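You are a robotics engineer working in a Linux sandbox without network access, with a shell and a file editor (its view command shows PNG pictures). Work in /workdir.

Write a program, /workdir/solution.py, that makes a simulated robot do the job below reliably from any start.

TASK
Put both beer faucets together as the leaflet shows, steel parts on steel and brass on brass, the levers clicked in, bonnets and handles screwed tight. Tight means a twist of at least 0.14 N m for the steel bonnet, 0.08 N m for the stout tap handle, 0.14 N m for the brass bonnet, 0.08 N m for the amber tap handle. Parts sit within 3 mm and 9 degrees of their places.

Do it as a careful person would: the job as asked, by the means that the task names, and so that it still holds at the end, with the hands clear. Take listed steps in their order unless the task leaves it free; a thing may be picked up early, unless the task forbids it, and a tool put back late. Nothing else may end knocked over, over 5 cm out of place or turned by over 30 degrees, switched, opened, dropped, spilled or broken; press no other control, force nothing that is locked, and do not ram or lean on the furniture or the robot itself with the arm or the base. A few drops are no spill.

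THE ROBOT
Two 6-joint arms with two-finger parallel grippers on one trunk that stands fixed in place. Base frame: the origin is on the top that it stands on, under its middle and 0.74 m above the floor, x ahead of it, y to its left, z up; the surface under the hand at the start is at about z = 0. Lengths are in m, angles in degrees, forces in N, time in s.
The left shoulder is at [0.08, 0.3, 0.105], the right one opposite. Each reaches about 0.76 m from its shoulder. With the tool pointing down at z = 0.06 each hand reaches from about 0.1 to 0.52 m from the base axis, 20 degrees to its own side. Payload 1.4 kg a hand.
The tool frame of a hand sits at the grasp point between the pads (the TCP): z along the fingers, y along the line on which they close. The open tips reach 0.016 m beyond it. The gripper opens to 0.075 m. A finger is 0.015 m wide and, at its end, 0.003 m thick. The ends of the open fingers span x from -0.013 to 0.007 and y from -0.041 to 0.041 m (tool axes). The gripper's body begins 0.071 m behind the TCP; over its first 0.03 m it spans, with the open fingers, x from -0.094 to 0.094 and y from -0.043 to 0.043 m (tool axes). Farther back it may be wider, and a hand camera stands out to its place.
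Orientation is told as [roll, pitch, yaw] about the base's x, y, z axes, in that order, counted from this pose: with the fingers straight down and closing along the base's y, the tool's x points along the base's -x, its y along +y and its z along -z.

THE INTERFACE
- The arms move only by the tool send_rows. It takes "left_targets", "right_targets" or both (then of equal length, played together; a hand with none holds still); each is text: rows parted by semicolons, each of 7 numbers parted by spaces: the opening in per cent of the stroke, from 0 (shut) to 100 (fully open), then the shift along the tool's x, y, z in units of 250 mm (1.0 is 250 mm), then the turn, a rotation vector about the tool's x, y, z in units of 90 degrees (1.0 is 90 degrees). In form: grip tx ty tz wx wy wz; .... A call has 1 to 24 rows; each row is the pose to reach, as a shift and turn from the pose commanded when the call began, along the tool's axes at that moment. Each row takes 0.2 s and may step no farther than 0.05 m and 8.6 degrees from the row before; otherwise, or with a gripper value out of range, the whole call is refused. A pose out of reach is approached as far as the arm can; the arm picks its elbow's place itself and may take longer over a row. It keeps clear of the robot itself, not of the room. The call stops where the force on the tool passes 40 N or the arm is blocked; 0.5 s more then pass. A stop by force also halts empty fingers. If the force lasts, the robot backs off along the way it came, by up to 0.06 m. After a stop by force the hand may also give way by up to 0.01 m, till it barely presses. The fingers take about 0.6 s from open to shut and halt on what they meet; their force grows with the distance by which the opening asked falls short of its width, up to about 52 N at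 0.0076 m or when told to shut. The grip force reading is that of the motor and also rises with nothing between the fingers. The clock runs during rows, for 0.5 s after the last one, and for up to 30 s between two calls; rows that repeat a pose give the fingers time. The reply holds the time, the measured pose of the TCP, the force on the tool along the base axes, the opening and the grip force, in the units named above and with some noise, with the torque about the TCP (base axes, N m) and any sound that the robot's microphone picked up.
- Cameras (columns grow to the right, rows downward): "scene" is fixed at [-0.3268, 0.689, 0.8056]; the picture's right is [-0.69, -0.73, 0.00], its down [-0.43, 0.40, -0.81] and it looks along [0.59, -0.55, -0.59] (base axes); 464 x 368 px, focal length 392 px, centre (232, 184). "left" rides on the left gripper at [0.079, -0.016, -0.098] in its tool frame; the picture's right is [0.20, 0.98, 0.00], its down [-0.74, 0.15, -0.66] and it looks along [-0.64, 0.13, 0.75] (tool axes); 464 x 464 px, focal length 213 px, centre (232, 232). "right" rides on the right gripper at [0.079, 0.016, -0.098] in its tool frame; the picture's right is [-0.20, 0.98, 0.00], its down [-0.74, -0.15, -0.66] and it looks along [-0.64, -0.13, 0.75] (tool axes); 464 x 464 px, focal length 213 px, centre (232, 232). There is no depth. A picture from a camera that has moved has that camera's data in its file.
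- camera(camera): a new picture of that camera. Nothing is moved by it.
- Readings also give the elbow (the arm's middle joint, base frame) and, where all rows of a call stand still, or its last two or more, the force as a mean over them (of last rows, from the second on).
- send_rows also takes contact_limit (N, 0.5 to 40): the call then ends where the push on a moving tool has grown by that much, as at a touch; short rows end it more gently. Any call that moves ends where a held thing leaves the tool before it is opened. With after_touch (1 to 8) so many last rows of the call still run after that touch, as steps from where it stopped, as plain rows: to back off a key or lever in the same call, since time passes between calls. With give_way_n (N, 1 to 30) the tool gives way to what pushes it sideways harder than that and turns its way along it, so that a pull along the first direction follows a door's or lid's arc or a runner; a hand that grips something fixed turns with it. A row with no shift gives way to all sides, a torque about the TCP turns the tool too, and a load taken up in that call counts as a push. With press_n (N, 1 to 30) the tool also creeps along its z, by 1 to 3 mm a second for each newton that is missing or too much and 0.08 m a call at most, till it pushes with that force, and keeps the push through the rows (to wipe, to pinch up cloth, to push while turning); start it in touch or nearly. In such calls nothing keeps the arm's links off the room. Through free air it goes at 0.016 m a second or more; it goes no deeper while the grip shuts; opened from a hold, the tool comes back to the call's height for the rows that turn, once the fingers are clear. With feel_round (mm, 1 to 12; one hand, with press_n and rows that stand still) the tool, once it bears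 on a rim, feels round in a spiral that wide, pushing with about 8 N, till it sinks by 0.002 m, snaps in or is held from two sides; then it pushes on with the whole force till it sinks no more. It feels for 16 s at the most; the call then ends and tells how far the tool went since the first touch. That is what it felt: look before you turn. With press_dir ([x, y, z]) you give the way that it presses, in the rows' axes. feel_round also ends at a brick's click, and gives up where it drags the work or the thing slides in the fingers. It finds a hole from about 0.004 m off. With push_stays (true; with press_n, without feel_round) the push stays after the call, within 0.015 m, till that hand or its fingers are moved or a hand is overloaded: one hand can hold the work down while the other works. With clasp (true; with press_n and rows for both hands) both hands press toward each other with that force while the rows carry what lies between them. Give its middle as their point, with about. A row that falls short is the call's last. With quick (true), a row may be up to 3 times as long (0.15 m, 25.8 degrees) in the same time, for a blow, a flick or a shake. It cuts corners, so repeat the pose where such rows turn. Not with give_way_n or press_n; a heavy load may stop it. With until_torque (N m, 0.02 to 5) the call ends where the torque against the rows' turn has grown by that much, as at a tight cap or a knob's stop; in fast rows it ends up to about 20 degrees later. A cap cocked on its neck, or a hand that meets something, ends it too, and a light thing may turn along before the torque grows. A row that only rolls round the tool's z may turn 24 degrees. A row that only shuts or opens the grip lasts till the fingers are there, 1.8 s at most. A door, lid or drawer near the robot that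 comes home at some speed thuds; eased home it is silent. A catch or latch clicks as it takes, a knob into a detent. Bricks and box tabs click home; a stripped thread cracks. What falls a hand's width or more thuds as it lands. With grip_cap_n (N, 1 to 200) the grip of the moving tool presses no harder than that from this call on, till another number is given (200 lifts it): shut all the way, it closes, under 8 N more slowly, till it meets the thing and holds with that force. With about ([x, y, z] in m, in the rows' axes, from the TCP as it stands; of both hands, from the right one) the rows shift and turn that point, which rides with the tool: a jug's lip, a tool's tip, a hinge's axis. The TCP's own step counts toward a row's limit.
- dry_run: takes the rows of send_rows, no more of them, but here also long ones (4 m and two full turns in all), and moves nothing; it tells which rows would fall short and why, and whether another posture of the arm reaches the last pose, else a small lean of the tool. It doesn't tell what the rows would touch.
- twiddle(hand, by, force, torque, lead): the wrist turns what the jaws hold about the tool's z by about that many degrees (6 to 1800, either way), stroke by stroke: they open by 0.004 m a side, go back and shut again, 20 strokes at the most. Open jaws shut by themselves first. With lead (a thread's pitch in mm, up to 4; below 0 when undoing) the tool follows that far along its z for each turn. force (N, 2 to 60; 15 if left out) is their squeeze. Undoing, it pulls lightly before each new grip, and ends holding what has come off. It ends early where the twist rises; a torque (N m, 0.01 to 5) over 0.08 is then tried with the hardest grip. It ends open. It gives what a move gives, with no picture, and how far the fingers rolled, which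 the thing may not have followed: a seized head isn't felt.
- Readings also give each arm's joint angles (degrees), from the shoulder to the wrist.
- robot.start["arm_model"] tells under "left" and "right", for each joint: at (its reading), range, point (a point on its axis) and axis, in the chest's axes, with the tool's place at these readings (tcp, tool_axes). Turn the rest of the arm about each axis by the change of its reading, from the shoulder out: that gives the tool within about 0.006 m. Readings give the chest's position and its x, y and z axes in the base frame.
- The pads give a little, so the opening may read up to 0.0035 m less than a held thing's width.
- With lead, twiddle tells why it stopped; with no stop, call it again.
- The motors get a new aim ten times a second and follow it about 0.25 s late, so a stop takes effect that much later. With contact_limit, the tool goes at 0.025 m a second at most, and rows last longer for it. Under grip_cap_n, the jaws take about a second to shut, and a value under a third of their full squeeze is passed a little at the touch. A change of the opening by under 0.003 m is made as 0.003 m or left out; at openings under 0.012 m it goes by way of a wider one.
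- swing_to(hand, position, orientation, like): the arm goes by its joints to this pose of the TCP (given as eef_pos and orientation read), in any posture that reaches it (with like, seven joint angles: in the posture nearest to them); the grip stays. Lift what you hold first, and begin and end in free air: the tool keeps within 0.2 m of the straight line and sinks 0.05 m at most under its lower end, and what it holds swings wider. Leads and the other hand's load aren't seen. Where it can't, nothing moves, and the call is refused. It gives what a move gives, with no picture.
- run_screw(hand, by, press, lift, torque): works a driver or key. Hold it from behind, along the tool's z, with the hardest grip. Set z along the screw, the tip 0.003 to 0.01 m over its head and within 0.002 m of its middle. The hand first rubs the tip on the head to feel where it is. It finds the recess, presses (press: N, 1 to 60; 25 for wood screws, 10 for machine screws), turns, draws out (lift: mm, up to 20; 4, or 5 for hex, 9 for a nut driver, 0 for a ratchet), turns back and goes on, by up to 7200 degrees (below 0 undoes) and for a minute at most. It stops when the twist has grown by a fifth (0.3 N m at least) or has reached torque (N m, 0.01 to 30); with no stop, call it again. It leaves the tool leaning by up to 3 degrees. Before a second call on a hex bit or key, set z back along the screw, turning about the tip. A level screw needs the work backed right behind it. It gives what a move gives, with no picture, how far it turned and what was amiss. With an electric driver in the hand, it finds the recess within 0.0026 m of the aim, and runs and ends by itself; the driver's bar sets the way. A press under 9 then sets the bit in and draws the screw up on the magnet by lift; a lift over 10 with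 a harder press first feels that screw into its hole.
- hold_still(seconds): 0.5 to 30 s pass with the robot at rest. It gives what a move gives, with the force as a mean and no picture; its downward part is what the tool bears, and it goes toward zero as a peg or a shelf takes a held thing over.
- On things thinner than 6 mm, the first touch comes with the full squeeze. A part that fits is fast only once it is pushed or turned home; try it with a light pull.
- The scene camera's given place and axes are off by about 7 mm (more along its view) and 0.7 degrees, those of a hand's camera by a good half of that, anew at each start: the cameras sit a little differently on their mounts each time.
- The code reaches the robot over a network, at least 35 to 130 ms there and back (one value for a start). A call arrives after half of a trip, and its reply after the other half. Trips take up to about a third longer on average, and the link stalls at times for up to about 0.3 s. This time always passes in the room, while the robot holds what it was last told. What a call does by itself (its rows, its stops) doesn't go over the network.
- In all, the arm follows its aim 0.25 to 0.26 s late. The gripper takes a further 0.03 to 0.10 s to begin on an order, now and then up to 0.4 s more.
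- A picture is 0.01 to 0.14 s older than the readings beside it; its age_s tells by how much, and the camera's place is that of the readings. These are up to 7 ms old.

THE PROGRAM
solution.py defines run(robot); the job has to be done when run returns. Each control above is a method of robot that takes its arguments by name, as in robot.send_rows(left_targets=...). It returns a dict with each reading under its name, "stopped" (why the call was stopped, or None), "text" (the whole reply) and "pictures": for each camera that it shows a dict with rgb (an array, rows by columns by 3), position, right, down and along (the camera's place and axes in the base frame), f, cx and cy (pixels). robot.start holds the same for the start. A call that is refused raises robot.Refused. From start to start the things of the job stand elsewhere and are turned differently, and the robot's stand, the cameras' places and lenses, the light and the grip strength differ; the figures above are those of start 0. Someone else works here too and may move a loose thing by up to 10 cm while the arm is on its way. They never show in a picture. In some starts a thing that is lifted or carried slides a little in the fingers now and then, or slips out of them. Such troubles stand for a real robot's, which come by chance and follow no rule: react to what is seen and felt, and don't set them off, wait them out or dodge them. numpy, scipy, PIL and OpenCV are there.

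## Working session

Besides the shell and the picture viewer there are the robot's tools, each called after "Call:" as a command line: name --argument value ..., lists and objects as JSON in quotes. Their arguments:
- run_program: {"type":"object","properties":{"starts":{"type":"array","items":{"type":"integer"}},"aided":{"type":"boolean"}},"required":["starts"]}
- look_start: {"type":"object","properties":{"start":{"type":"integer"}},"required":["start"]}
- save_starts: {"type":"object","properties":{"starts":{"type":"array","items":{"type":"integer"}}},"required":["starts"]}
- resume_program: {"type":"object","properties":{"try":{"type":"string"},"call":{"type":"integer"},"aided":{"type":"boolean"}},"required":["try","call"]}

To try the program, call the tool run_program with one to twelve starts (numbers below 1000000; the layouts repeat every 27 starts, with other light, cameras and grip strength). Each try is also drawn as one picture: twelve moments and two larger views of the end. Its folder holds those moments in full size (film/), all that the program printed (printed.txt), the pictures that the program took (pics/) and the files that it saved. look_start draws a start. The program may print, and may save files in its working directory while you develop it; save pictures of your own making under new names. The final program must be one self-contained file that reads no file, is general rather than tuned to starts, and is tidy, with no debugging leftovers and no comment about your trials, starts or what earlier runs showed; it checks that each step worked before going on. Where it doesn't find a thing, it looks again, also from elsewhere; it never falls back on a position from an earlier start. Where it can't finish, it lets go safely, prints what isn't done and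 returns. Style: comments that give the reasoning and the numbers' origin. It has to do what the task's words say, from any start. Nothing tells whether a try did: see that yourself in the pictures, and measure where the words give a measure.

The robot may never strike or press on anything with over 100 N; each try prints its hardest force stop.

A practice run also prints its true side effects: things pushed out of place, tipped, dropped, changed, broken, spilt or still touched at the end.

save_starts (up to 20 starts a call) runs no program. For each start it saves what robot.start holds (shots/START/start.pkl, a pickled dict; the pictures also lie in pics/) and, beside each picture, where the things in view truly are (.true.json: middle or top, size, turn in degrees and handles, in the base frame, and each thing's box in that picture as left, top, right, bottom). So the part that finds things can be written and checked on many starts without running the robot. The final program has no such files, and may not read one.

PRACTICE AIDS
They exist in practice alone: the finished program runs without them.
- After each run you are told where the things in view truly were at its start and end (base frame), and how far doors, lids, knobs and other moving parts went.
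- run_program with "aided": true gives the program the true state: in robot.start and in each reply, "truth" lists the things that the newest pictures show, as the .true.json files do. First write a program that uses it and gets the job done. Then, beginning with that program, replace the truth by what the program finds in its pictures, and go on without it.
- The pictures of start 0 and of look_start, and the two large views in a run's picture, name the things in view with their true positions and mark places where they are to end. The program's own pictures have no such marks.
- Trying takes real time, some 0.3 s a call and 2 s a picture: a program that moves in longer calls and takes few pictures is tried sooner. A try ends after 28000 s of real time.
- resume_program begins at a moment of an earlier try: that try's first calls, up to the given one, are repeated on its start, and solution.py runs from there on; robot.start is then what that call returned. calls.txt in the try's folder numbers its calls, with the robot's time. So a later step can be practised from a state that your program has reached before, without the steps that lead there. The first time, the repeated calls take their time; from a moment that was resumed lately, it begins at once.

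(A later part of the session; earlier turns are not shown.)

View /workdir/runs/088_start75/film.png

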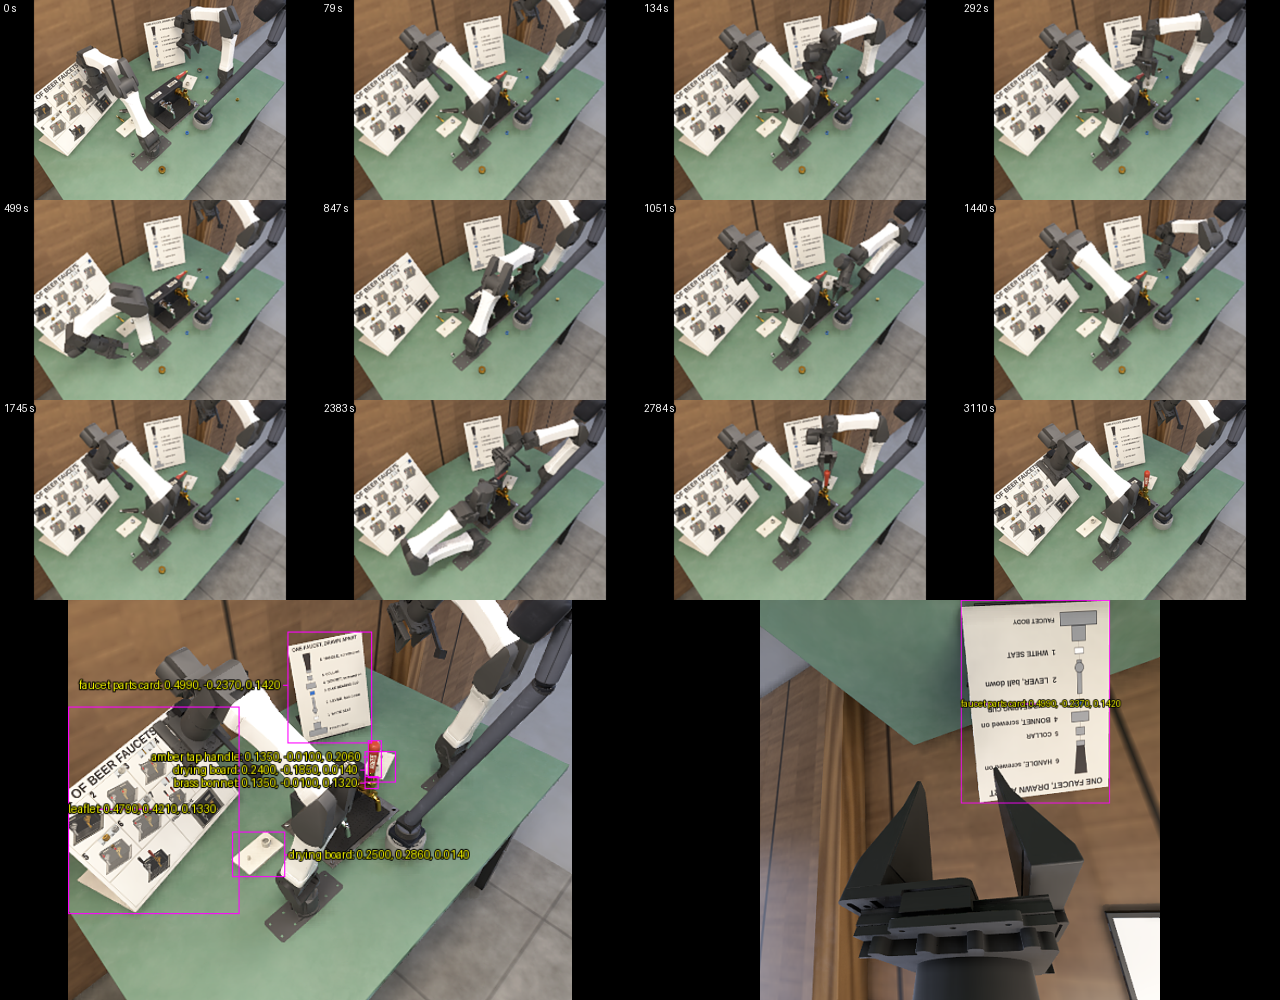

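```bash
cd /workdir && cat src/g_scene.py src/f_find.py
```

```text
# ======================================================================================
# The scene: looking at the table, and keeping track of what lies where
# ======================================================================================

BALL = unit(np.array([way for way in np.ndindex(3, 3, 3) if way != (1, 1, 1)]) - 1.0)
# Contrasts along an outline. From close by, parts show 0.4 to 0.9 and chance fits under 0.2.
# From afar, a part on a fixture may be as faint as 0.2, and a chance fit may reach 0.45.
FAINT, FOUND, SURE = 0.18, 0.27, 0.5


class Scene:
    def __init__(self, robot):
        self.robot = robot
        self.arms = {side: Arm(robot, side) for side in (1, -1)}
        self.room = Room(self.arms)
        self.calibration = Calibration(self.arms)
        self.parts = make_parts()
        self.mats = {1: None, -1: None}
        self.cards, self.boards = [], []
        # Until it is seen, anything ahead may be a card.
        self.room.solids["cards"] = [Solid.box((0.2, -1, 0), (1, 1, CARD_HEIGHT))]

    def by_stand(self, solids):
        return [solid.moved(*stand_frame(self.calibration.stand)) for solid in solids]

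    def spots(self, half_width=0.54):
        """Spots all over the mat, to this far either side of the stand, that an arm can reach."""
        place, axes = stand_frame(self.calibration.stand)
        grid = np.meshgrid(np.arange(-0.29, 0.27, 0.015), np.arange(-half_width, half_width, 0.015),
                           [0.005])
        spots = place + np.stack(grid, -1).reshape(-1, 3) @ axes.T
        return spots[np.min([level_distance(spots, arm_foot(side)) for side in self.arms], 0) < 0.6]

    def put(self, part, foot, axis=UP):
        """Records where a part is; a foot of None says that this isn't known."""
        part.foot, part.axis = foot, axis
        self.room.solids[part.name] = [] if foot is None else part.solids()

    def loose_parts(self):
        return [part for part in self.parts if part.faucet is None and part.foot is not None]

    def snapshot(self, arm):
        view = arm.look()
        view.postures = {side: (other.motors.copy(), other.width)
                         for side, other in self.arms.items()}
        return view

    def prepare(self, view):
        """Masks what hides the table in a view, and sorts its colours."""
        self.arms[view.side].repose(view)
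        fixed = self.room.solids["robot"] + self.room.solids["stand"]
        bodies = [hull for solid in fixed for hull in [solid.hull(1.5 * MM)]
                  if hull[:, 2].max() > LITTER]
        bodies += [card_solid(card).hull(3 * MM) for card in self.cards]
        for side, (motors, width) in view.postures.items():
            places, radii = self.room.balls(self.arms[side], motors, width, NO_LOAD)
            keep = np.arange(len(radii)) < 8 if side == view.side else radii > 3 * MM
            bodies += list(places[keep, None] + 1.1 * radii[keep, None, None] * BALL)
        view.blocked |= view.silhouette(bodies)
        self.mats[view.side] = paint(view, self.mats[view.side], self.calibration.stand)
        plate, tray, *rest = self.room.solids["stand"]
        repaint(view, [plate] + self.boards[::3], [tray] + self.robot_feet(),
                rest + self.boards[1::3] + self.boards[2::3])
        return view

    def look(self, arm):
        return self.prepare(self.snapshot(arm))

    def calibrate(self):
        """Measures the errors of both arms and the stand's pose. Gives the views taken for that."""
        calibration, views = self.calibration, []
        for arm in self.arms.values():
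            if arm.side not in calibration.mounts:
                arm.rise()
                calibration.measure_mount(arm, [arm.posed(self.robot.start["pictures"][arm.name])])
        self.find_stand()
        for arm in self.arms.values():
            own = self.view_stand(arm)
            self.room.park(arm)
            if not calibration.review(arm, own):
                calibration.forget(arm)
                calibration.mounts.pop(arm.side, None)
                arm.errors[:] = 0
                raise Trouble(f"the {arm.name} camera can't make out the faucet stand")
            views += own
        self.place_stand()
        return [self.prepare(view) for view in views]

    def find_stand(self):
        """Looks round from high up till a camera makes out the stand."""
        for inward, arm in itertools.product((45, 15, 75, 30, 60), self.arms.values()):
            self.room.park(self.arms[-arm.side])
            self.room.park(arm, inward * DEG)
            if self.calibration.sight(arm.look(), rough=True):
                self.calibration.solve()
                self.place_stand()
                return
        raise Trouble("the faucet stand isn't in sight")

    def place_stand(self):
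        """Until the cards are seen, they get all the room that they might take."""
        self.room.solids["stand"] = self.by_stand(stand_solids())
        self.room.solids["wall"] = self.by_stand([WALL])
        self.room.solids["cards"] = [card_solid(card)
                                     for card in self.cards or self.by_stand([CARD_ZONE])]

    def view_stand(self, arm):
        """Has a hand camera view the stand from a dozen unlike postures, learning from each."""
        room, calibration, views, good = self.room, self.calibration, [], 0
        room.park(self.arms[-arm.side])
        for _ in range(24):
            middle = stand_frame(calibration.stand)[0] + 0.07 * UP
            if good == 0:
                postures, eyes = room.viewpoints(arm, middle + 0.03 * UP, (0.28, 0.33),
                                                 (25 * DEG, 55 * DEG), margin=0.03)
                merit = -abs(postures - arm.motors).max(1) - 5 * (eyes[:, 2] < 0.28)
            else:
                postures, eyes = room.viewpoints(arm, middle, (0.17, 0.30), (10 * DEG, 60 * DEG))
                merit = -0.25 * abs(postures - arm.motors).max(1)
            if views:
                # The first steps are small, so that the model so far still finds the edges.
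                used = np.array([view.motors for view in views])
                novelty = np.linalg.norm(postures[:, None] - used, axis=-1).min(1)
                merit += np.minimum(novelty, 0.5 if good < 3 else np.inf) * (1 if good else 3)
            if not room.visit(arm, postures, merit):
                continue
            views.append(self.snapshot(arm))
            reaches = (10, 7, 5, 3, 2, 1.5) if good < 6 else (5, 3, 2, 1.5)
            if calibration.sight(views[-1], good == 0, reaches):
                good += 1
                if good in (3, 12):
                    calibration.measure_mount(arm, views)
                calibration.solve()
                self.place_stand()
            if good == 12:
                break
        return views

    def survey(self, spots, views=()):
        """Adds views till each spot was seen from two sides, as far as the arms can manage."""
        room, views = self.room, list(views)
        hiding = ["robot", "stand"] + ["cards"] * bool(self.cards)
        others = [name for name in room.solids if name not in hiding]
        spots = spots[room.distance(spots + 20 * MM * UP, others) > 10 * MM]  # the tray is lower
        tries = np.zeros(len(spots))

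        def ways_from(view):
            way = view.place - spots
            distance = np.linalg.norm(way, axis=1)
            good = (view.shows(view.pixels(spots), 8) & (distance < 0.36)
                    & (way[:, 2] > 0.55 * distance) & (way @ view.axes[:, 2] < -0.02))
            return np.where(good[:, None], unit(way), np.nan)

        ways = [np.full(spots.shape, np.nan)] + [ways_from(view) for view in views]
        for arm in self.arms.values():
            for _ in range(35):
                count = np.isfinite(ways).all(-1).sum(0)
                mean = np.nansum(ways, 0) / np.maximum(count, 1)[:, None]
                spread = np.sqrt(np.nansum((ways - mean)**2, (0, 2)))
                need = 0.5 * (count == 0) + 0.5 * ramp(spread, 0.35, 0)
                need *= (need > 0.15) & (tries < 2) & (spots[:, 1] * arm.side > -0.03)
                if not need.any():
                    break
                needy = np.flatnonzero(need)
                nearness = np.exp(-(level_distance(spots[needy, None], spots[needy]) / 0.09)**2)
                k = needy[(nearness @ need[needy]).argmax()]
                tries[level_distance(spots, spots[k]) < 0.025] += 1
                room.park(self.arms[-arm.side])
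                if self.view_from_afar(arm, spots[k], [way[k] for way in ways], others):
                    views.append(self.look(arm))
                    ways.append(ways_from(views[-1]))
        return views

    def view_from_afar(self, arm, spot, earlier_ways, ignore):
        postures, eyes = self.room.viewpoints(arm, spot, (0.2, 0.3), (0, 45 * DEG), 8000)
        clear = self.room.in_sight(arm, postures, eyes, spot, ignore)
        postures, ways = postures[clear], unit(eyes[clear] - spot)
        novelty = np.linalg.norm(ways[:, None] - np.nan_to_num(earlier_ways, nan=9), axis=-1).min(1)
        return self.room.visit(arm, postures, np.minimum(novelty, 0.6) - 0.3 * np.arccos(ways[:, 2])
                               - 0.1 * abs(postures - arm.motors).max(1))

    def take_stock(self, views):
        """Finds the cards, the boards and all parts that aren't on a faucet."""
        map_ = Map(views, self.spots())
        place, axes = find_robot(map_)
        log("robot", place / MM, azimuth(axes[:, 0]) / DEG)
        self.room.solids["robot"] = [solid.moved(place, axes) for solid in robot_solids()]
        self.cards = self.cards or find_cards(map_, *self.by_stand([CARD_ZONE]))
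        self.place_stand()
        known = (self.room.solids["stand"] + self.robot_feet() + self.cards
                 + self.by_stand(OFF_THE_MAT))
        self.boards = sum(find_boards(map_, known), [])
        self.room.solids["boards"] = self.boards
        for part in self.loose_parts():
            self.put(part, None)
        self.find_missing(Map([self.prepare(view) for view in views], self.spots()))

    def robot_feet(self):
        return [solid for solid in self.room.solids["robot"] if solid.hull()[:, 2].min() < 0.01]

    def support(self, point):
        """The height of the mat, or of the low fixture that lies at this point."""
        column = point * [1, 1, 0] + np.arange(0, LITTER, 0.5 * MM)[:, None] * UP
        inside = self.room.distance(column, [part.name for part in self.parts]) < 0.1 * MM
        return column[inside, 2].max(initial=0)

    def air_under(self, part):
        """The least gap between a part's underside and the mat or fixture below it."""
        return min(point[2] - self.support(point) for point in part.underside())

    def find_missing(self, map_):
        dark = self.robot_feet() + self.room.solids["stand"]
        for part in self.parts:
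            alike = dark if part.paints[PAINTS.index("black")] else []
            for _ in range(3):
                if part.foot is not None or part.faucet:
                    break
                known = self.cards + self.by_stand(OFF_THE_MAT) + [
                    solid for other in self.loose_parts() for solid in other.solids()]
                contrast, foot, axis = find_part(map_, part, known, alike, self.support)
                log("find", part.name, f"{contrast:.2f}", None if foot is None else foot / MM, axis)
                if contrast < FAINT:
                    break
                self.put(part, foot, axis)
                if contrast < SURE and not self.confirm(part, self.close_views(part)):
                    self.put(part, None)

    def confirm(self, part, views):
        """Whether close views bear a part out. If not, its place is doubted from now on."""
        # A ring may have rolled so far that a first fit only comes near it.
        fits = 2 if part.tumbled else 1
        if views and all(self.refit(part, views, any_way=True) for _ in range(fits)):
            return True
        part.doubts.append(part.middle())
        return False

    def look_round(self, middle):
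        """Finds anew what lies round a place, after a part wasn't there or one was in the way."""
        # A part may have been moved by 0.1 m, and reaches up to 0.05 m from its middle.
        spots = self.spots()
        map_ = Map(self.survey(spots[level_distance(spots, middle) < 0.15]), spots)
        for part in self.loose_parts():
            views = map_.best_views(part.middle(), 4)
            near = level_distance(part.middle(), middle) < 0.11
            if near and views and not self.refit(part, views[::-1]):
                self.put(part, None)
        self.find_missing(map_)

    def close_views(self, part, arm=None):
        """Two near pictures of a part from directions well apart, by this arm or the nearer one."""
        middle, views = part.middle(), []
        arm = arm or self.arms[1 if middle[1] > 0 else -1]
        self.room.park(self.arms[-arm.side])
        nearest = 0.09 + part.is_rod * part.shape.length / 3
        for extra in (0.05, 0.05, 0.15, 0.15):
            postures, eyes = self.room.viewpoints(arm, middle, (nearest, nearest + extra),
                                                  (15 * DEG, 50 * DEG), 20000, 12 * MM)
            clear = self.room.in_sight(arm, postures, eyes, middle + 4 * MM * UP, [part.name])
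            postures, eyes = postures[clear], eyes[clear]
            ways = eyes - middle
            merit = -np.linalg.norm(ways, axis=1) - 0.02 * abs(postures - arm.motors).max(1)
            for view in views:
                merit += 0.1 * np.linalg.norm(unit(ways) - unit(view.place - middle), axis=1)
            if self.room.visit(arm, postures, merit):
                views.append(self.look(arm))
            if len(views) == 2:
                break
        return views

    def refit(self, part, views, reaches=(12, 8, 5, 3, 2, 1.5), ground=None, any_way=False):
        """Refines a part's pose; tells whether the last view, and most others, still show it.

        `ground` is the height at which the table was felt. With `any_way`, a rod may lie the
        other way round, and a ring that has tumbled may stand or lie.
        """
        # From views close together the height is unsure, but a part rests on something. A rod
        # that seems sunk into a fixture may just as well lie beside it.
        drop, sink = self.air_under(part), 1.2 * MM
        if ground is not None:
            drop, sink = part.lowest() - ground, (0.4 if part.is_rod else 0.1) * MM
        elif part.is_rod:
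            drop = max(drop, min(part.lowest(), 0))
        guesses = [(part.foot - drop * UP, part.axis)]
        if part.is_rod and ground is None and drop > 3 * MM:
            guesses.append((part.foot, part.axis))
        if part.is_rod and any_way:
            guesses += [(foot + part.shape.length * axis, -axis) for foot, axis in guesses]
< truncated lines 290-465 >
...      contrasts = [contrast_along(view, *edges.in_picture(view))
                     for view, _, edges, _ in model(x)]
        return pose(x)[0], pose(x)[1][:, 2], np.array(contrasts)

    def seek(self, views, foot, axis, frame):
        """Like fit, against any background, for a part that may have slid or pivoted in the jaws.

        It is sought within 9 mm and 18 degrees in the x-z plane of `frame`.
        """
        middle, best = foot + self.shape.length / 2 * axis, (-np.inf, foot, axis)
        slides = np.stack(np.meshgrid(np.arange(-9, 9.1, 1.2), 0, np.arange(-9, 9.1, 1.2)), -1)
        slides = slides.reshape(-1, 3) * MM @ frame.T
        for angle in np.arange(-18, 18.1, 1.5) * DEG:
            turned = from_rotvec(angle * frame[:, 1]) @ axis
            place, axes = middle - self.shape.length / 2 * turned, axes_about(turned)
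            # Of outlines that show alike, the one nearer to the old pose is the likelier.
            scores = -0.1 * abs(angle) - 3 * np.linalg.norm(slides, axis=1)
            for view in views:
                edges = self.outline(view, place, axes).moved(place, axes)[::2]
                scores += np.nan_to_num(contrast_along(
                    view, view.pixels(edges.points + slides[:, None]), edges.in_picture(view)[1]))
            best = max(best, (scores.max(), place + slides[scores.argmax()], turned),
                       key=lambda pose: pose[0])
        return self.fit(views, *best[1:], 2 * MM, 2 * DEG, (3, 2, 1.5, 1.5), by_paint=False)


def contrast_along(view, pixels, normals):
    """The mean step (0 to 1) across outlines; NaN where too little of one is in view."""
    seen = view.shows(pixels)
    step = sample(view.rgb, pixels - 1.2 * normals) - sample(view.rgb, pixels + 1.8 * normals)
    step = np.tanh(np.linalg.norm(step, axis=-1) / 50) if view.rgb.ndim == 3 else step / 100
    return (step * seen).sum(-1) / np.where(seen.mean(-1) > 0.3, seen.sum(-1), np.nan)


def make_parts():
    """The twelve parts, the larger of each colour first."""
    return [Part("amber handle", HANDLE, red=1, brass=1),
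            Part("stout handle", HANDLE, black=1, grey=0.7),  # with its letters and its gloss
            Part("brass bonnet", BONNET, brass=1),
            Part("brass lever", LEVER, brass=1),
            Part("brass collar", COLLAR, brass=1),
            Part("first cup", CUP, blue=1),
            Part("second cup", CUP, blue=1),
            Part("steel bonnet", BONNET, mirrors=True, grey=1),
            Part("steel lever", LEVER, mirrors=True, grey=1),
            Part("first seat", SEAT, grey=1),
            Part("second seat", SEAT, grey=1),
            Part("steel collar", COLLAR, mirrors=True, grey=1)]


class Map:
    """Paints on level planes, averaged over views. What lies in a plane adds up sharply."""

    CELL = 1.3 * MM

    def __init__(self, views, spots):
        self.views, self.levels = views, {}
        self.corner = spots[:, :2].min(0) - 0.09
        self.size = ((np.ptp(spots[:, :2], axis=0) + 0.18) / self.CELL).astype(int).tolist()
        rows, columns = np.indices(self.size)  # rows run along x, columns along y
        self.points = np.dstack([self.corner + self.CELL * np.dstack([rows, columns]), 0 * rows])

    def level(self, z):
        """The mean paints (0 to 255) in this plane, and how well each cell was seen."""
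        if z not in self.levels:
            total = np.zeros((*self.size, len(PAINTS) + 1), np.float32)
            for view in self.views:
                pixels = np.indices(view.blocked.shape)[::-1].transpose(1, 2, 0)
                steep = np.maximum(-view.rays(pixels)[..., 2], 0)
                # Steep rays smear tall things least; near ones show most detail.
                weight = steep**7 * (0.25 / view.place[2])**3 * view.shows(pixels)
                layers = np.dstack([view.paints * weight[..., None], weight]).astype(np.float32)
                to_plane = np.c_[[0, self.CELL, 0], [self.CELL, 0, 0],
                                 np.r_[self.corner, z] - view.place]
                camera = np.c_[view.f * np.eye(3, 2), np.r_[view.centre, 1]] @ view.axes.T
                for first in (0, 4):
                    total[..., first:first + 4] += cv2.warpPerspective(
                        layers[..., first:first + 4], camera @ to_plane, self.size[::-1],
                        flags=cv2.INTER_LINEAR | cv2.WARP_INVERSE_MAP)
            self.levels[z] = total[..., :-1] / np.maximum(total[..., -1:], 0.01), total[..., -1]
        return self.levels[z]

    def cells(self, points):
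        return (points[:, 1::-1] - self.corner[::-1]) / self.CELL

    def footprint(self, solids, margin):
        mask = np.zeros(self.size, np.uint8)
        for solid in solids:
            cells = self.cells(solid.hull(margin))
            cv2.fillConvexPoly(mask, cv2.convexHull((4 * cells).astype(np.int32)), 1, shift=2)
        return mask > 0

    def match(self, image, depth, reach, yaws, count):
        """The best places and yaws for a footprint in an image of shares.

        depth(x, y) tells how far a point lies within the footprint. A match is filled inside
        and empty in a band around; cells that are NaN count as undecided.
        """
        undecided = np.isnan(image).astype(np.float32)
        image = np.nan_to_num(image, nan=0.35).astype(np.float32)
        side = int(reach / self.CELL) + 5
        x, y = self.CELL * (np.indices((2 * side + 1,) * 2) - side)
        best, best_yaw = np.full(image.shape, -1.0), np.zeros(image.shape)
        for yaw in yaws:
            inside = depth(x * np.cos(yaw) + y * np.sin(yaw), y * np.cos(yaw) - x * np.sin(yaw))
            core, band = inside > 0, (inside < -2 * MM) & (inside > -6 * MM)
            score = cv2.filter2D(image, -1, core / core.sum() - 0.7 * band / band.sum())
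            score[cv2.filter2D(undecided, -1, core / core.sum()) > 0.7] = 0
            best_yaw[score > best] = yaw
            best = np.maximum(best, score)
        found = []
        for _ in range(count):
            cell = np.unravel_index(best.argmax(), best.shape)
            found.append((best[cell], self.points[cell], best_yaw[cell]))
            best[level_distance(self.points, self.points[cell]) < max(reach, 12 * MM)] = -1
        return found

    def best_views(self, point, count):
        """Near views of the point, from directions as different as may be."""
        views = [view for view in self.views if view.shows(view.pixels(point), 10)
                 and (point - view.place) @ view.axes[:, 2] > 0
                 and np.linalg.norm(point - view.place) < 0.45]
        ways = np.array([view.place - point for view in views]).reshape(-1, 3)
        merit, chosen = np.sqrt(abs(unit(ways)[:, 2])) / np.linalg.norm(ways, axis=1), []
        for _ in range(min(count, len(views))):
            chosen.append(merit.argmax())
            unlike = np.linalg.norm(unit(ways) - unit(ways[chosen[-1]]), axis=1)
            merit *= np.minimum(unlike, 0.5)**0.3
        return [views[k] for k in chosen]


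def rectangle(half):
    return lambda x, y: np.minimum(half[0] - abs(x), half[1] - abs(y))


def find_robot(map_):
    """The place and axes of the robot's fixed parts, from the dark plates under its arms.

    The calibrated frame hangs on the joints, and lies up to a centimetre off those plates.
    """
    paints, seen = map_.level(2 * MM)
    black = np.where(seen < 0.01, np.nan, paints[..., PAINTS.index("black")] / 255)
    plates = []
    for expected in ARM_PLATE * [[1, 1, 1], [1, -1, 1]]:
        near = (abs(map_.points - expected) < ARM_PLATE_HALF + 25 * MM).all(-1)
        (score, middle, _), = map_.match(np.where(near, black, 0), rectangle(ARM_PLATE_HALF), 0.11,
                                         np.arange(-3, 4) * DEG, 1)
        plates.append(middle if score > 0.2 else expected)
    axes = turn(2, azimuth(plates[0] - plates[1]) - np.pi / 2)
    return np.mean(plates, 0) - ARM_PLATE[0] * axes[:, 0], axes


BOARD_HALF = np.array([60, 35, 5]) * MM


def find_boards(map_, known):
    """Solids for each drying board: its slab, its socket and its peg."""
    paints, _ = map_.level(10 * MM)
    white = paints[..., PAINTS.index("white")] / 255
    white[map_.footprint(known, 0)] = 0
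    boards = []
    for score, middle, yaw in map_.match(white, rectangle(BOARD_HALF), 0.07,
                                         np.arange(0, 180, 2) * DEG, 2):
        if score > 0.45:
            # The socket's shaded bore tells that end from the peg's.
            ends = [middle + 30 * MM * heading(yaw + flip) for flip in (0, np.pi)]
            socket, peg = sorted(ends, key=lambda end: white[
                level_distance(map_.points, end) < 13 * MM].mean())
            boards.append([Solid(middle + BOARD_HALF * UP, BOARD_HALF, turn(2, yaw)),
                           Solid.rod(socket, socket + 27 * MM * UP, 14 * MM),
                           Solid.rod(peg, peg + 27 * MM * UP, 6 * MM)])
    return boards


def find_cards(map_, zone):
    """Footprints that run back from the fronts of the leaflet and the card, within this zone.

    Whatever is wider than a board there, and isn't seen to be mat, may be a part of them.
    """
    paints, seen = map_.level(2 * MM)
    taken = ((paints[..., [0, 3, 4, 5]].sum(-1) > 150) | (seen < 0.01)).astype(np.uint8)
    taken = cv2.morphologyEx(taken, cv2.MORPH_CLOSE, np.ones((3, 3)))
    taken &= cv2.dilate(cv2.morphologyEx(taken, cv2.MORPH_OPEN, disc(35)), disc(15))
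    taken = cv2.morphologyEx(taken * map_.footprint([zone], 0), cv2.MORPH_OPEN, disc(13))
    cards = []
    for outline in cv2.findContours(taken, cv2.RETR_EXTERNAL, cv2.CHAIN_APPROX_NONE)[0]:
        columns, rows = cv2.approxPolyDP(outline, 7, True)[:, 0].T
        bends = map_.points[rows, columns]
        for start, side in zip(bends, np.roll(bends, -1, 0) - bends):
            axes = turn(2, azimuth(side) + np.pi / 2)
            if axes[:, 0] @ zone.axes[:, 0] > 0.6:
                # Rounding off the outline has cost its corners some 4 mm.
                cards.append(Solid.box((-4 * MM, -np.linalg.norm(side) - 0.015, 0),
                                       (0.3, 0.015, 2 * MM)).moved(start, axes))
    return cards


def find_part(map_, part, known, alike, support):
    """The best pose for this part outside the known solids, led by its contrast.

    The solids in `alike` have its paint themselves; support(point) is the height of the ground.
    """
    shape, guesses = part.shape, []
    alike = map_.footprint(alike, 1.5 * MM)
    heights = {HANDLE: (13, 22), LEVER: (9, 17)}.get(shape, shape.length / MM + np.array([0, 12]))
    for z in np.round(heights) * MM:
        paints, seen = map_.level(z)
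        image = part.share(paints)
        image[(seen < 0.01) | alike | map_.footprint(known, 1.5 * MM)] = np.nan
        if part.is_rod:
            def depth(x, y):
                return np.minimum(shape.radius_at(x + shape.length / 2) - abs(y) - 0.8 * MM,
                                  shape.length / 2 - abs(x))
            found = map_.match(image, depth, shape.length / 2, np.arange(0, 360, 6) * DEG, 3)
            guesses += [(score, middle + (z - 2 * MM) * UP - shape.length / 2 * axis, axis)
                        for score, middle, yaw in found for axis in (heading(yaw), -heading(yaw))]
        else:
            def depth(x, y):
                off = np.hypot(x, y)
                return np.where(off < 5 * MM, -1 * MM, shape.radius - off)
            found = map_.match(image, depth, shape.radius, [0], 5)
            guesses += [(score, *pose) for score, middle, _ in found
                        if abs(support(middle) + shape.length - z) < 6 * MM
                        for pose in ring_poses(shape, middle + support(middle) * UP, part.tumbled)]
    best = (0.0, None, None)
    enough = max([0.12] + [0.4 * guess[0] for guess in guesses if not part.doubts])
    for score, foot, axis in guesses:
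        views = map_.best_views(foot + shape.length / 2 * axis, 6)
        if score > enough and views:
            shifts = 4 * MM if part.is_rod else [2 * MM, 2 * MM, 0.5 * MM]
            foot, axis, contrasts = part.fit(views, foot, axis, shifts, part.turns(axis),
                                             (4, 3, 3, 2, 1.5))
            spine = foot + np.linspace(0, shape.length, 9)[:, None] * axis
            if all(solid.distance(spine[4]) > 0 for solid in known):
                # An outline that a fixture of the same paint could lend it counts half; so
                # does one sunk in the table, or one that a close look didn't bear out before.
                lent = sample(alike, map_.cells(spine)).mean()
                flaws = (lent**2 + (part.lying(foot, axis).lowest() < -3.5 * MM)
                         + sum(level_distance(spine[4], place) < 15 * MM for place in part.doubts))
                best = max(best, (np.median(np.nan_to_num(contrasts)) / 2**flaws, foot, axis),
                           key=lambda pose: pose[0])
    return best


def shows_seat(view, faucet):
    """Whether the crisp edge of a seat's bore shows on the smooth floor of a neck."""
    around = heading(np.arange(0, 360, 15) * DEG)
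    radii = (4.4 + np.array([-0.7, 0.7, -1.9]))[:, None, None] * MM  # the bore's, 7.3 mm up
    offsets = np.stack(np.meshgrid(*[np.arange(-3, 3.1, 0.3) * MM] * 2, 0), -1).reshape(-1, 1, 1, 3)
    middle = faucet.at(FITTINGS[SEAT].home + 7.3 * MM)
    inside, outside, deeper = sample(np.log(view.rgb + 10.0), view.pixels(
        middle + offsets + radii * around)).swapaxes(0, 1)
    # A smooth floor darkens toward the wall too, but about as much farther in.
    steps = np.median(np.linalg.norm(outside - inside, axis=-1)
                      - 2 * np.linalg.norm(inside - deeper, axis=-1), 1)
    log("seat", steps.max())
    return steps.max() > 0.14  # a seat gives 0.2 to 1, a bare floor about 0.08


def shows_thread(views, bonnet):
    """Whether a standing bonnet has its wide bore up, and not the plate with its small hole."""
    around, edges = heading(np.arange(0, 360, 10) * DEG), []
    for low, high in ((4, 8), (9, 13.6)):  # the hole's radius is 5.8 mm, the bore's about 12
        radii = np.arange(low, high, 0.5)[:, None, None] * MM
        points = bonnet.foot + BONNET.length * UP + radii * around
        logs = np.hstack([np.log(sample(view.rgb, view.pixels(points)) + 25) for view in views])
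        edges.append(np.median(np.linalg.norm(logs[3:] - logs[:-3], axis=-1).max(0)))
    log("thread", edges)
    return edges[1] > 1.5 * edges[0]  # plates give a ratio under 0.8, bores one of 3 and more


def shows_cup(view, faucet):
    """Whether blue shows round the lever, where the top of a cup belongs."""
    around = heading(np.arange(0, 360, 15) * DEG)
    points = faucet.at(FITTINGS[CUP].home + CUP.length) + 6.5 * MM * around
    blue = sample(view.paints[..., PAINTS.index("blue")], view.pixels(points)).mean() / 255
    log("cup", blue)
    return blue > 0.15
```

```bash
cd /workdir && cat src/j_job.py
```

```text
# ======================================================================================
# The job
# ======================================================================================

# Where to try next when a part catches on the mouth (mm; first along the hand's facing,
# the way that its camera judges worst). The fits and their chamfers allow about 1.3 mm.
OFFSETS = np.array([(0, 0), (1.8, 0), (-1.8, 0), (0, 1.8), (0, -1.8), (3.3, 1.2), (-3.3, -1.2),
                    (-2.7, 2), (2.7, -2), (1, 3.4), (-1, -3.4), (5, 0), (-5, 0)]) * MM


class Thread:
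    """How a part is screwed on: holds to run it down, and holds for its last, firm turns.

    Those are made through `sweep` with `grip` and `load` (N; along the hand's facing and up),
    and have to meet `twist` (N m). The faucet takes the load at `pivot` above its rim.
    """

    def __init__(self, running_holds, firm_holds, sweep, grip, load, twist, pivot):
        self.running_holds, self.firm_holds = running_holds, firm_holds
        self.sweep, self.grip = sweep, grip
        self.load, self.twist, self.pivot = np.array([load[0], 0, load[1]]), twist, pivot


THREAD_LENGTH = 1100 * DEG  # both threads take three turns; the hand lags a little
RING_HOLDS = [Hold.from_end(lean * DEG, 4 * MM) for lean in (22, 15, 30)]
THREADS = {
    # The pads slip on a bonnet at 0.012 N m for each N of grip, which spares its thread.
    # In a long slip they would roll off it.
    BONNET: Thread(RING_HOLDS, RING_HOLDS, 30 * DEG, 30, (0, -1.5), 0.19, 0),
    # A lever spins in its seat at about 0.06 N m, which is all that its handle then gets.
    # Leant on the bonnet it stands 0.016 N m more for each N; of the side load asked, half
    # goes into the give of hand and lever. The light pull lifts the handle off the collar, so
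    # that the twist that the wrist feels is the thread's own.
    HANDLE: Thread([Hold.from_side(lean * DEG, 65 * MM, 9 * MM) for lean in (60, 50, 70, 85)],
                   [Hold.from_end(lean * DEG, 78 * MM) for lean in (32, 38, 45)],
                   45 * DEG, 52, (9, 3), 0.1, -11 * MM)}


class Job:
    def __init__(self, robot):
        self.scene = Scene(robot)
        self.room, self.arms = self.scene.room, self.scene.arms
        self.hands = Hands(self.scene)
        self.planner = self.hands.planner
        self.faucets = []
        self.lifted = []  # rods that are known to hide nothing

    def look_over(self):
        scene = self.scene
        views = scene.calibrate()
        place, axes = stand_frame(scene.calibration.stand)
        self.faucets = [Faucet("steel", "stout", place + axes @ NECK_RIM),
                        Faucet("brass", "amber", place + axes @ (NECK_RIM * [1, -1, 1]))]
        scene.take_stock(scene.survey(scene.spots(0.465), views))

    def part_for(self, kind, faucet):
        owner = {"seat": ("first", "second"), "cup": ("first", "second"), "handle": (faucet.beer,)}
        names = [f"{name} {kind}" for name in owner.get(kind, (faucet.metal,))]
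        parts = [part for part in self.scene.parts
                 if part.name in names and part.faucet in (None, faucet)]
        return min(parts, key=lambda part: -1 if part.faucet else np.inf if part.foot is None
                   else level_distance(part.foot, faucet.rim))

    def bring_over(self, faucet, screwed):
        """Carries the part in hand over its faucet. Gives the hand's facing there."""
        hands = self.hands
        arm, part, fitting = hands.arm, hands.part, FITTINGS[hands.part.shape]
        for _ in range(8):
            comfort = self.planner.ways_on(arm, hands.hold, part, faucet, hands.width)
            # The middle of a free range is the surest; a screw wants room to turn clockwise.
            merit = sum(np.roll(np.maximum(comfort, 0), k) for k in range(-2, 9 if screwed else 3))
            k = np.where(comfort > 0, merit * np.sqrt(np.maximum(comfort, 0)), -1).argmax()
            if comfort[k] <= 0:
                break
            tcp, axes = hands.hold.tool(faucet.at(fitting.end + 4 * MM), FACINGS[k])
            above = (fitting.top - fitting.end + 11 * MM) * UP
            arrived = hands.approach(arm, tcp, axes, (above, 0 * UP))
            hands.check_grip()
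            if arrived:
                return FACINGS[k]
        raise Trouble(f"the {part.name} can't be brought over the {faucet.metal} faucet")

    def lower(self, faucet, facing):
        """Lowers the part in hand into the neck or over the lever, feeling for the opening."""
        hands = self.hands
        arm, fitting = hands.arm, FITTINGS[hands.part.shape]
        probe = min(7 * MM, fitting.mouth - fitting.end)

        def pose(height, offset):
            return hands.hold.tool(faucet.at(height) + turn(2, facing) @ np.r_[offset, 0], facing)

        def reached():
            return hands.hold.part_pose(arm)[0][2] - faucet.rim[2]

        def hover(height, offset):
            arm.glide(*pose(height + 3.5 * MM, offset), 3 * MM)
            arm.settle(*pose(height + 3.5 * MM, offset), hands.hold.foot, 0.5 * MM)

        def sink(height, offset, enough, push):
            # Aiming 2.5 mm too low presses with about 1 N.
            arm.glide(*pose(height - 2.5 * MM, offset), 2 * MM)
            log("sink", offset / MM, turn(2, -facing) @ (hands.hold.part_pose(arm)[0] - faucet.rim) / MM)
            if reached() > enough:
                arm.play(arm.pushing(arm.motors_for(*pose(reached(), offset)), -push * UP) + DITHER)
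                log("shake", turn(2, -facing) @ (hands.hold.part_pose(arm)[0] - faucet.rim) / MM)

        watched = hands.part.shape is HANDLE and hands.post_watch() and hands.watch()
        if fitting.mouth - fitting.end < 10 * MM and not watched:
            # So short a way in can only be told from a touch beside the opening.
            beside = np.array([0, 6 * MM])
            hover(fitting.top + 2 * MM, beside)
            sink(fitting.mouth - 3.5 * MM, beside, np.inf, 0)
            hands.note(hands.hold.slid(fitting.mouth - reached()))
            arm.shift(5 * MM * UP)
        depths, enough = [], 0.5 * probe
        for k in range(len(OFFSETS) + 1):
            if k == len(OFFSETS):
                # A ring that barely stands out from the fingertips can't sink far: compare depths.
                enough = max(max(depths) - 0.3 * MM, np.median(depths) + 0.7 * MM, 0.3 * probe)
            offset = OFFSETS[k if k < len(OFFSETS) else np.argmax(depths)]
            hover(fitting.mouth if k else fitting.top, offset)
            sink(fitting.mouth - probe, offset, fitting.mouth - enough, 2.5)
            # A handle pivots easily in the jaws, and may go down beside the lever.
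            beside = (watched and hands.watch()
                      and level_distance(hands.hold.part_pose(arm)[0], faucet.rim) > 5 * MM)
            depths.append(0 if beside else fitting.mouth - reached())
            if depths[-1] > enough:
                break
            arm.shift((fitting.mouth + 4 * MM - reached()) * UP)
            hands.check_grip()
        else:
            raise Trouble(f"the {hands.part.name} won't go on")
        if fitting.end < fitting.mouth - probe and hands.part.shape is not LEVER:
            for offset in OFFSETS[:5]:
                sink(fitting.end, offset, fitting.end + 2 * MM, 3.5)
                if reached() < fitting.end + 5 * MM:
                    break
            else:
                # On its head, a bonnet stops 5 mm short.
                hands.part.inverted = hands.part.shape is BONNET and reached() < 5 * MM
                raise Trouble(f"the {hands.part.name} sticks on the lever")
        hands.check_grip()
        self.room.park(self.arms[-arm.side])

    def lodge(self, faucet, facing):
        """Presses the lever in hand down to its catch. Let go any higher, it might topple out."""
        arm, hold = self.hands.arm, self.hands.hold
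        goal = faucet.at(FITTINGS[LEVER].end)
        # Its ball binds in the neck till pushed with some 4 N, under which the arm gives by 2.5 mm.
        for push, offset in zip((4, 6, 8, 8, 8, 8), OFFSETS[[0, 0, 2, 1, 3, 4]]):
            aims = arm.motors_for(*hold.tool(goal + turn(2, facing) @ np.r_[offset, 0], facing))
            arm.play(arm.pushing(aims, -push * UP) + DITHER)
            self.hands.check_grip()
            log("lodge", push, turn(2, -facing) @ (hold.part_pose(arm)[0] - faucet.rim) / MM)
            if push > 4 and hold.part_pose(arm)[0][2] < goal[2] - 1 * MM:
                break

    def withdraw(self, arm, hold, opening, faucet):
        tcp, axes = arm.pose()
        tops = [part.foot[2] + part.shape.length for part in self.scene.parts
                if part.faucet is faucet]
        way = -40 * MM * axes[:, 2] if hold.lean > 40 * DEG else np.maximum(
            max(tops + [faucet.rim[2]]) + 25 * MM - tcp[2], 20 * MM) * unit(UP - axes[:, 2])
        self.hands.back_off(arm, opening, way)

    def regrip(self, part, holds, width, sweep, load=0 * UP, sink=0.0):
        """Sets open jaws round a part on a faucet. Gives the arm, the hold and the free facings.

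        They span up to `sweep`, clockwise, and leave room to push with `load` and to `sink`.
        """
        faucet, height, opening = part.faucet, part.foot[2] - part.faucet.rim[2], width + 11 * MM
        for _ in range(8):
            options = []
            for arm in self.arms.values():
                for rank, hold in enumerate(holds):
                    heights = height + np.array([-sink, 4 * MM])
                    comfort = self.planner.at_faucet(arm, hold, faucet, heights, opening,
                                                     [part.name])
                    aims = arm.pushing(arm.motors_for(*hold.tool(part.foot, FACINGS)),
                                       turn(2, FACINGS) @ load)
                    comfort[joint_room(aims) < 3 * DEG] = -1
                    facings, ease = best_run(comfort, sweep)
                    nearness = level_distance(arm.pose()[0], faucet.rim) < 0.1
                    if len(facings) > 3:
                        merit = len(facings) + 5 * ease - rank + 2 * nearness
                        options.append((merit, arm, hold, facings))
            if not options:
                break
            _, arm, hold, facings = max(options, key=lambda option: option[0])
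            middle = facings[len(facings) // 2]
            tcp, axes = hold.tool(part.foot, middle)
            if self.hands.approach(arm, tcp, axes, (-45 * MM * axes[:, 2], 0 * UP), opening):
                arm.glide(tcp, axes)
                arm.settle(tcp, axes, TIP_CORNERS.mean(0), 0.8 * MM)
                self.stroke(arm, hold, part.foot, middle, facings[0])
                return arm, hold, facings
        raise Trouble(f"no hand can get at the {part.name} on its faucet")

    def click(self, part):
        """Stands a lever upright in its neck, and presses it straight down till it snaps in."""
        faucet, fitting = part.faucet, FITTINGS[LEVER]
        # Wide jaws catch it even if it has toppled by 20 mm, and right it one way at a time.
        holds = [Hold.from_end(lean * DEG, 32 * MM) for lean in (22, 29, 36)]
        arm, hold, facings = self.regrip(part, holds, 45 * MM, 90 * DEG, [0, 0, -28], 10 * MM)
        opening = arm.opening
        arm.shut(10)
        arm.open(opening)
        self.stroke(arm, hold, part.foot, facings[0], facings[-1])
        arm.settle(*hold.tool(part.foot, facings[-1]), TIP_CORNERS.mean(0), 0.8 * MM)
        self.take_hold(arm, hold, part, 45)
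        start, pushes = arm.motors.copy(), [0]
        arm.heard.clear()
        # The catch takes at 15 to 18 N.
        for push in (8, 12, 15, 18, 21, 24, 28):
            forces = np.linspace(pushes[-1], push, 4)
            arm.play([arm.pushing(start, -force * UP) for force in forces])
            pushes.append(push)
            log("push", push, (hold.part_pose(arm)[0] - faucet.rim) / MM, arm.heard[-1])
            if "snap" in "".join(arm.heard):
                break
        clicked = "snap" in "".join(arm.heard)
        arm.relax()
        if clicked:
            self.scene.put(part, faucet.at(fitting.home))
        self.withdraw(arm, hold, 24 * MM, faucet)
        if not clicked:
            raise Trouble(f"the {part.name} didn't click")

    def stroke(self, arm, hold, foot, first, last, load=0 * UP):
        """Swings the hand about a part's axis, from one facing to another."""
        facings = np.linspace(first, last, int(abs(last - first) / (5.5 * DEG)) + 2)[1:]
        arm.trace(*hold.tool(foot, facings), turn(2, facings) @ load)

    def take_hold(self, arm, hold, part, force):
        """Shuts the jaws on a part on a faucet, which has to be there."""
        faucet, width = part.faucet, width_at(part.shape, hold)
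        arm.shut(force)
        if not grips(arm, width):
            self.withdraw(arm, hold, width + 12 * MM, faucet)
            part.faucet = None
            raise Lost(part, "has left its faucet", faucet.rim)

    def run_down(self, part):
        """Turns a part down the rest of its thread, with a grip that slips at the end."""
        thread = THREADS[part.shape]
        arm, hold, facings = self.regrip(part, thread.running_holds, 2 * part.shape.radius,
                                         np.clip(part.to_turn, 45 * DEG, 150 * DEG))
        opening, first = arm.opening, facings[0]
        while True:
            last = max(facings[-1], first - part.to_turn)
            self.take_hold(arm, hold, part, 20)
            part.to_turn -= first - last
            self.stroke(arm, hold, part.foot, first, last, -1.5 * UP)
            log(f"left {part.to_turn / DEG:.0f} width {arm.width / MM:.1f}", arm.heard[-1], (hold.part_pose(arm)[0] - part.foot) / MM)
            arm.play([arm.motors_for(*hold.tool(part.foot, last))] * 2, opening)
            if part.to_turn < 10 * DEG:
                break
            self.stroke(arm, hold, part.foot, last, first)
        self.withdraw(arm, hold, opening, part.faucet)

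    def tighten(self, part):
        """Gives a part short firm turns; tells whether it stood the twist through two of them."""
        thread = THREADS[part.shape]
        arm, hold, facings = self.regrip(part, thread.firm_holds, 2 * part.shape.radius,
                                         thread.sweep, thread.load)
        opening, stops, twists = arm.opening, np.linspace(facings[0], facings[-1], 7), []

        def felt_stroke(load):
            felt = []
            for first, last in zip(stops, stops[1:]):
                try:
                    self.stroke(arm, hold, part.foot, first, last, load)
                    felt.append(arm.twist(part.faucet.at(thread.pivot), last))
                except Blocked:
                    log("BLOCKED", first / DEG, load)
                    # To push, the soft wrist trails its aim by 14 degrees, which the robot may
                    # take for being stuck. That takes the load off; go on with a little less.
                    load = 0.9 * load
                    arm.lean_on(turn(2, last) @ load)
            if len(felt) < 3:
                raise Trouble(f"the hand can't turn the {part.name}")
            return np.mean(felt[1:])

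        while True:
            # The same stroke with open jaws tells how much of the reading is the joints' friction.
            idle = felt_stroke(0 * UP)
            self.stroke(arm, hold, part.foot, facings[-1], facings[0])
            self.take_hold(arm, hold, part, thread.grip)
            arm.lean_on(turn(2, facings[0]) @ thread.load)
            twists.append(felt_stroke(thread.load) - idle)
            log("twists", np.array(twists), f"idle {idle:.2f} {arm.name} lean {hold.lean / DEG:.0f}", facings[[0, -1]] / DEG, "".join(arm.heard[-8:]))
            hook("twist", self, part)
            arm.relax()
            arm.open(opening)
            arm.find_aim()
            tight = np.sum(np.array(twists) > thread.twist) >= 2
            # A thread that has turned so freely twice is far from its end.
            if tight or len(twists) == (4 if max(twists) > 0.7 * thread.twist else 2):
                break
            self.stroke(arm, hold, part.foot, facings[-1], facings[0])
        self.withdraw(arm, hold, opening, part.faucet)
        return tight

    def straighten(self, part):
        """Stands a handle upright: its lever stays wherever it is left within some 3 degrees."""
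        thread = THREADS[HANDLE]
        # The swinging hand strays by up to 5 mm, and its open jaws must not nudge the handle.
        arm, hold, facings = self.regrip(part, thread.running_holds, 2 * HANDLE.radius + 16 * MM,
                                         90 * DEG)
        opening, ends, aim = arm.opening, facings[[0, -1]], part.foot
        for _ in range(5):
            # The jaws centre it along one line at a time, and the camera judges one at a time.
            for before, facing in (ends[[0, 0]], ends):
                self.stroke(arm, hold, part.foot, before, facing)
                self.take_hold(arm, hold, part, 15)
                arm.settle(*hold.tool(aim, facing), TIP_CORNERS.mean(0), 0.6 * MM)
                arm.open(opening)
            views = [arm.look()]
            self.stroke(arm, hold, part.foot, ends[1], ends[0])
            views.append(arm.look())
            foot, axis, _ = part.fit(views, part.foot, UP, 1.5 * MM, 2 * DEG, (8, 5, 3, 2, 1.5),
                                     by_paint=False)
            # Its lean about the lever's ball tells where its middle is as well as its place does.
            by_place = foot + HANDLE.length / 2 * axis - part.foot
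            by_lean = (part.middle() - part.faucet.at(thread.pivot))[2] * axis
            miss = (by_place + by_lean) / 2 * [1, 1, 0]
            off, aim = np.linalg.norm(miss), aim - 0.6 * miss
            log(f"straight {off / MM:.1f}", (foot - part.foot) / MM, axis / DEG, _)
            hook("straight", self, part, views, foot, axis)
            if off < 1.2 * MM:
                break
        self.withdraw(arm, hold, opening, part.faucet)
        if off > 2 * MM:  # the task allows 3 mm, and the pictures may err by 1 mm
            raise Trouble(f"the {part.name} stands {off / MM:.0f} mm off")

    def screw(self, part):
        """Screws a part that stands on its thread tight."""
        faucet, fitting = part.faucet, FITTINGS[part.shape]
        for more in np.array([0, 90, 180, 360, 720]) * DEG:
            part.to_turn += more
            if part.to_turn > 10 * DEG:
                share = part.to_turn / THREAD_LENGTH / 2
                self.scene.put(part, faucet.at(fitting.home + share * (fitting.end - fitting.home)))
                self.run_down(part)
            self.scene.put(part, faucet.at(fitting.home))
            if self.tighten(part):
                return
        raise Trouble(f"the {part.name} won't come tight")

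    def place(self, part, faucet):
        self.hands.fetch(part, faucet)
        fitting = FITTINGS[part.shape]
        facing = self.bring_over(faucet, part.shape is HANDLE)
        hook("over", self, faucet)
        arm, hold, width = self.hands.arm, self.hands.hold, self.hands.width
        try:
            self.lower(faucet, facing)
            if part.shape is LEVER:
                self.lodge(faucet, facing)
            if part.shape is HANDLE:
                self.start_thread(faucet, facing)
            self.hands.check_grip()
        except Trouble:
            # If it left the jaws past the mouth, it has most likely gone on; its check will tell.
            if grips(arm, width) or hold.part_pose(arm)[0][2] > faucet.at(fitting.mouth)[2]:
                raise
        self.hands.forget()
        part.faucet, part.to_turn = faucet, THREAD_LENGTH
        falls_home = part.shape in (SEAT, CUP, COLLAR)
        self.scene.put(part, faucet.at(fitting.home if falls_home else fitting.end))
        self.withdraw(arm, hold, width + 10 * MM, faucet)

    def start_thread(self, faucet, facing):
        """Turns the handle in hand as far as there is room, so that it stands when let go."""
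        hands = self.hands
        comfort = self.planner.ways_on(hands.arm, hands.hold, hands.part, faucet, hands.width)
        ahead = np.roll(comfort, -1 - abs(FACINGS - facing).argmin())[::-1]
        room = np.argmin(np.r_[ahead[1:9] > 0.12, False]) * 7.5 * DEG
        foot = faucet.at(FITTINGS[HANDLE].end)
        self.stroke(hands.arm, hands.hold, foot, facing, facing - room, -2 * UP)

    def look_into(self, part):
        """Checks from above that a seat or a cup sits in its neck."""
        scene, room, faucet, foot = self.scene, self.room, part.faucet, part.foot
        arm = min(self.arms.values(), key=lambda arm: level_distance(arm.pose()[0], faucet.rim))
        postures, eyes = room.viewpoints(arm, faucet.rim, (0.08, 0.13), (0, 15 * DEG), 30000,
                                         12 * MM)
        merit = (-np.linalg.norm(eyes - faucet.rim, axis=1)
                 - 0.02 * abs(postures - arm.motors).max(1))
        shows = shows_seat if part.shape is SEAT else shows_cup
        if room.visit(arm, postures, merit) and shows(scene.look(arm), faucet):
            return
        # A neck may be too dark to tell, and a second seat in it would spoil the faucet. So
        # only finding the part elsewhere proves that it isn't in there.
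        part.faucet = None
        scene.put(part, None)
        try:
            scene.look_round(faucet.rim)
            beside = part.foot is not None and scene.confirm(part, scene.close_views(part))
        except Trouble:
            beside = False
        if beside:
            raise Trouble(f"the {part.name} fell beside its faucet")
        part.faucet = faucet
        scene.put(part, foot)

    def feel_for(self, part):
        """Checks by its width that a collar sits round the lever."""
        arm, hold, _ = self.regrip(part, RING_HOLDS, 2 * COLLAR.radius, 30 * DEG)
        opening = arm.opening
        self.take_hold(arm, hold, part, 10)
        self.withdraw(arm, hold, opening, part.faucet)

    def search(self, kind, faucet):
        """The part for this step. If it isn't known where, looks again, also under the rods."""
        scene = self.scene
        if self.part_for(kind, faucet).foot is None:
            scene.take_stock(scene.survey(scene.spots()))
        # A rod that lies on another part is raised by it.
        rods = [part for part in scene.loose_parts() if part.is_rod and part not in self.lifted]
        rods.sort(key=lambda rod: rod.shape.radius + scene.support(rod.middle()) - rod.middle()[2])
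        for rod in rods:
            if self.part_for(kind, faucet).foot is None and rod.foot is not None:
                place = rod.middle()
                if self.hands.move_aside(rod):
                    self.lifted.append(rod)
                    scene.look_round(place)
        part = self.part_for(kind, faucet)
        if part.foot is None:
            raise Trouble(f"the {part.name} can't be found")
        return part

    def fit(self, kind, faucet):
        """Does one step of the leaflet on one faucet, or what is left of it."""
        part = self.search(kind, faucet)
        if part.faucet is None:
            self.place(part, faucet)
        {SEAT: self.look_into, LEVER: self.click, CUP: self.look_into, BONNET: self.screw,
         COLLAR: self.feel_for, HANDLE: self.screw}[part.shape](part)

    def finish(self, faucet):
        """Leaves a faucet's handle upright; comes last, when no more work can nudge it."""
        if self.part_for("handle", faucet).faucet is None:
            self.fit("handle", faucet)
        self.straighten(self.part_for("handle", faucet))

    def insist(self, step, *arguments):
        """Tries a step till it is done, clearing up after each mishap. Tells whether it is."""
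        for _ in range(10):
            try:
                if self.hands.part:
                    self.hands.get_free()
                step(*arguments)
                return True
            except Exception as trouble:  # a fit or a plan that breaks down is a mishap too
                print(f"Mishap: {trouble}.")
                hook("mishap", self, trouble)
                self.recover(trouble)
        return False

    def recover(self, trouble):
        """Empties and frees both hands, and looks for a part that got lost."""
        for _ in range(3):
            try:
                self.hands.get_free()
                if isinstance(trouble, Lost):
                    trouble.part.inverted, trouble.part.tumbled = False, not trouble.part.is_rod
                    self.scene.put(trouble.part, None)
                    self.scene.look_round(trouble.place)
                return
            except Exception as further:
                print(f"Mishap: {further}.")
                hook("mishap", self, further)
                trouble = further if isinstance(further, Lost) else trouble


def best_run(comfort, sweep):
    """The longest clockwise run of free FACINGS within `sweep`, and its least comfort."""
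    count = round(sweep / (7.5 * DEG)) + 1
    runs = [np.roll(comfort[::-1], k + 1)[:count] for k in range(len(comfort))]
    runs = [run[:np.argmin(np.r_[run > 0.12, False])] for run in runs]
    k = max(range(len(runs)), key=lambda k: (len(runs[k]), runs[k].min(initial=1), runs[k].sum()))
    return FACINGS[k] - 7.5 * DEG * np.arange(len(runs[k])), runs[k].min(initial=1)


def width_at(shape, hold):
    """How wide a part is where the pads take it."""
    return 2 * shape.radius_at(hold.gap() + np.arange(0, 15, 3) * MM).max()
```

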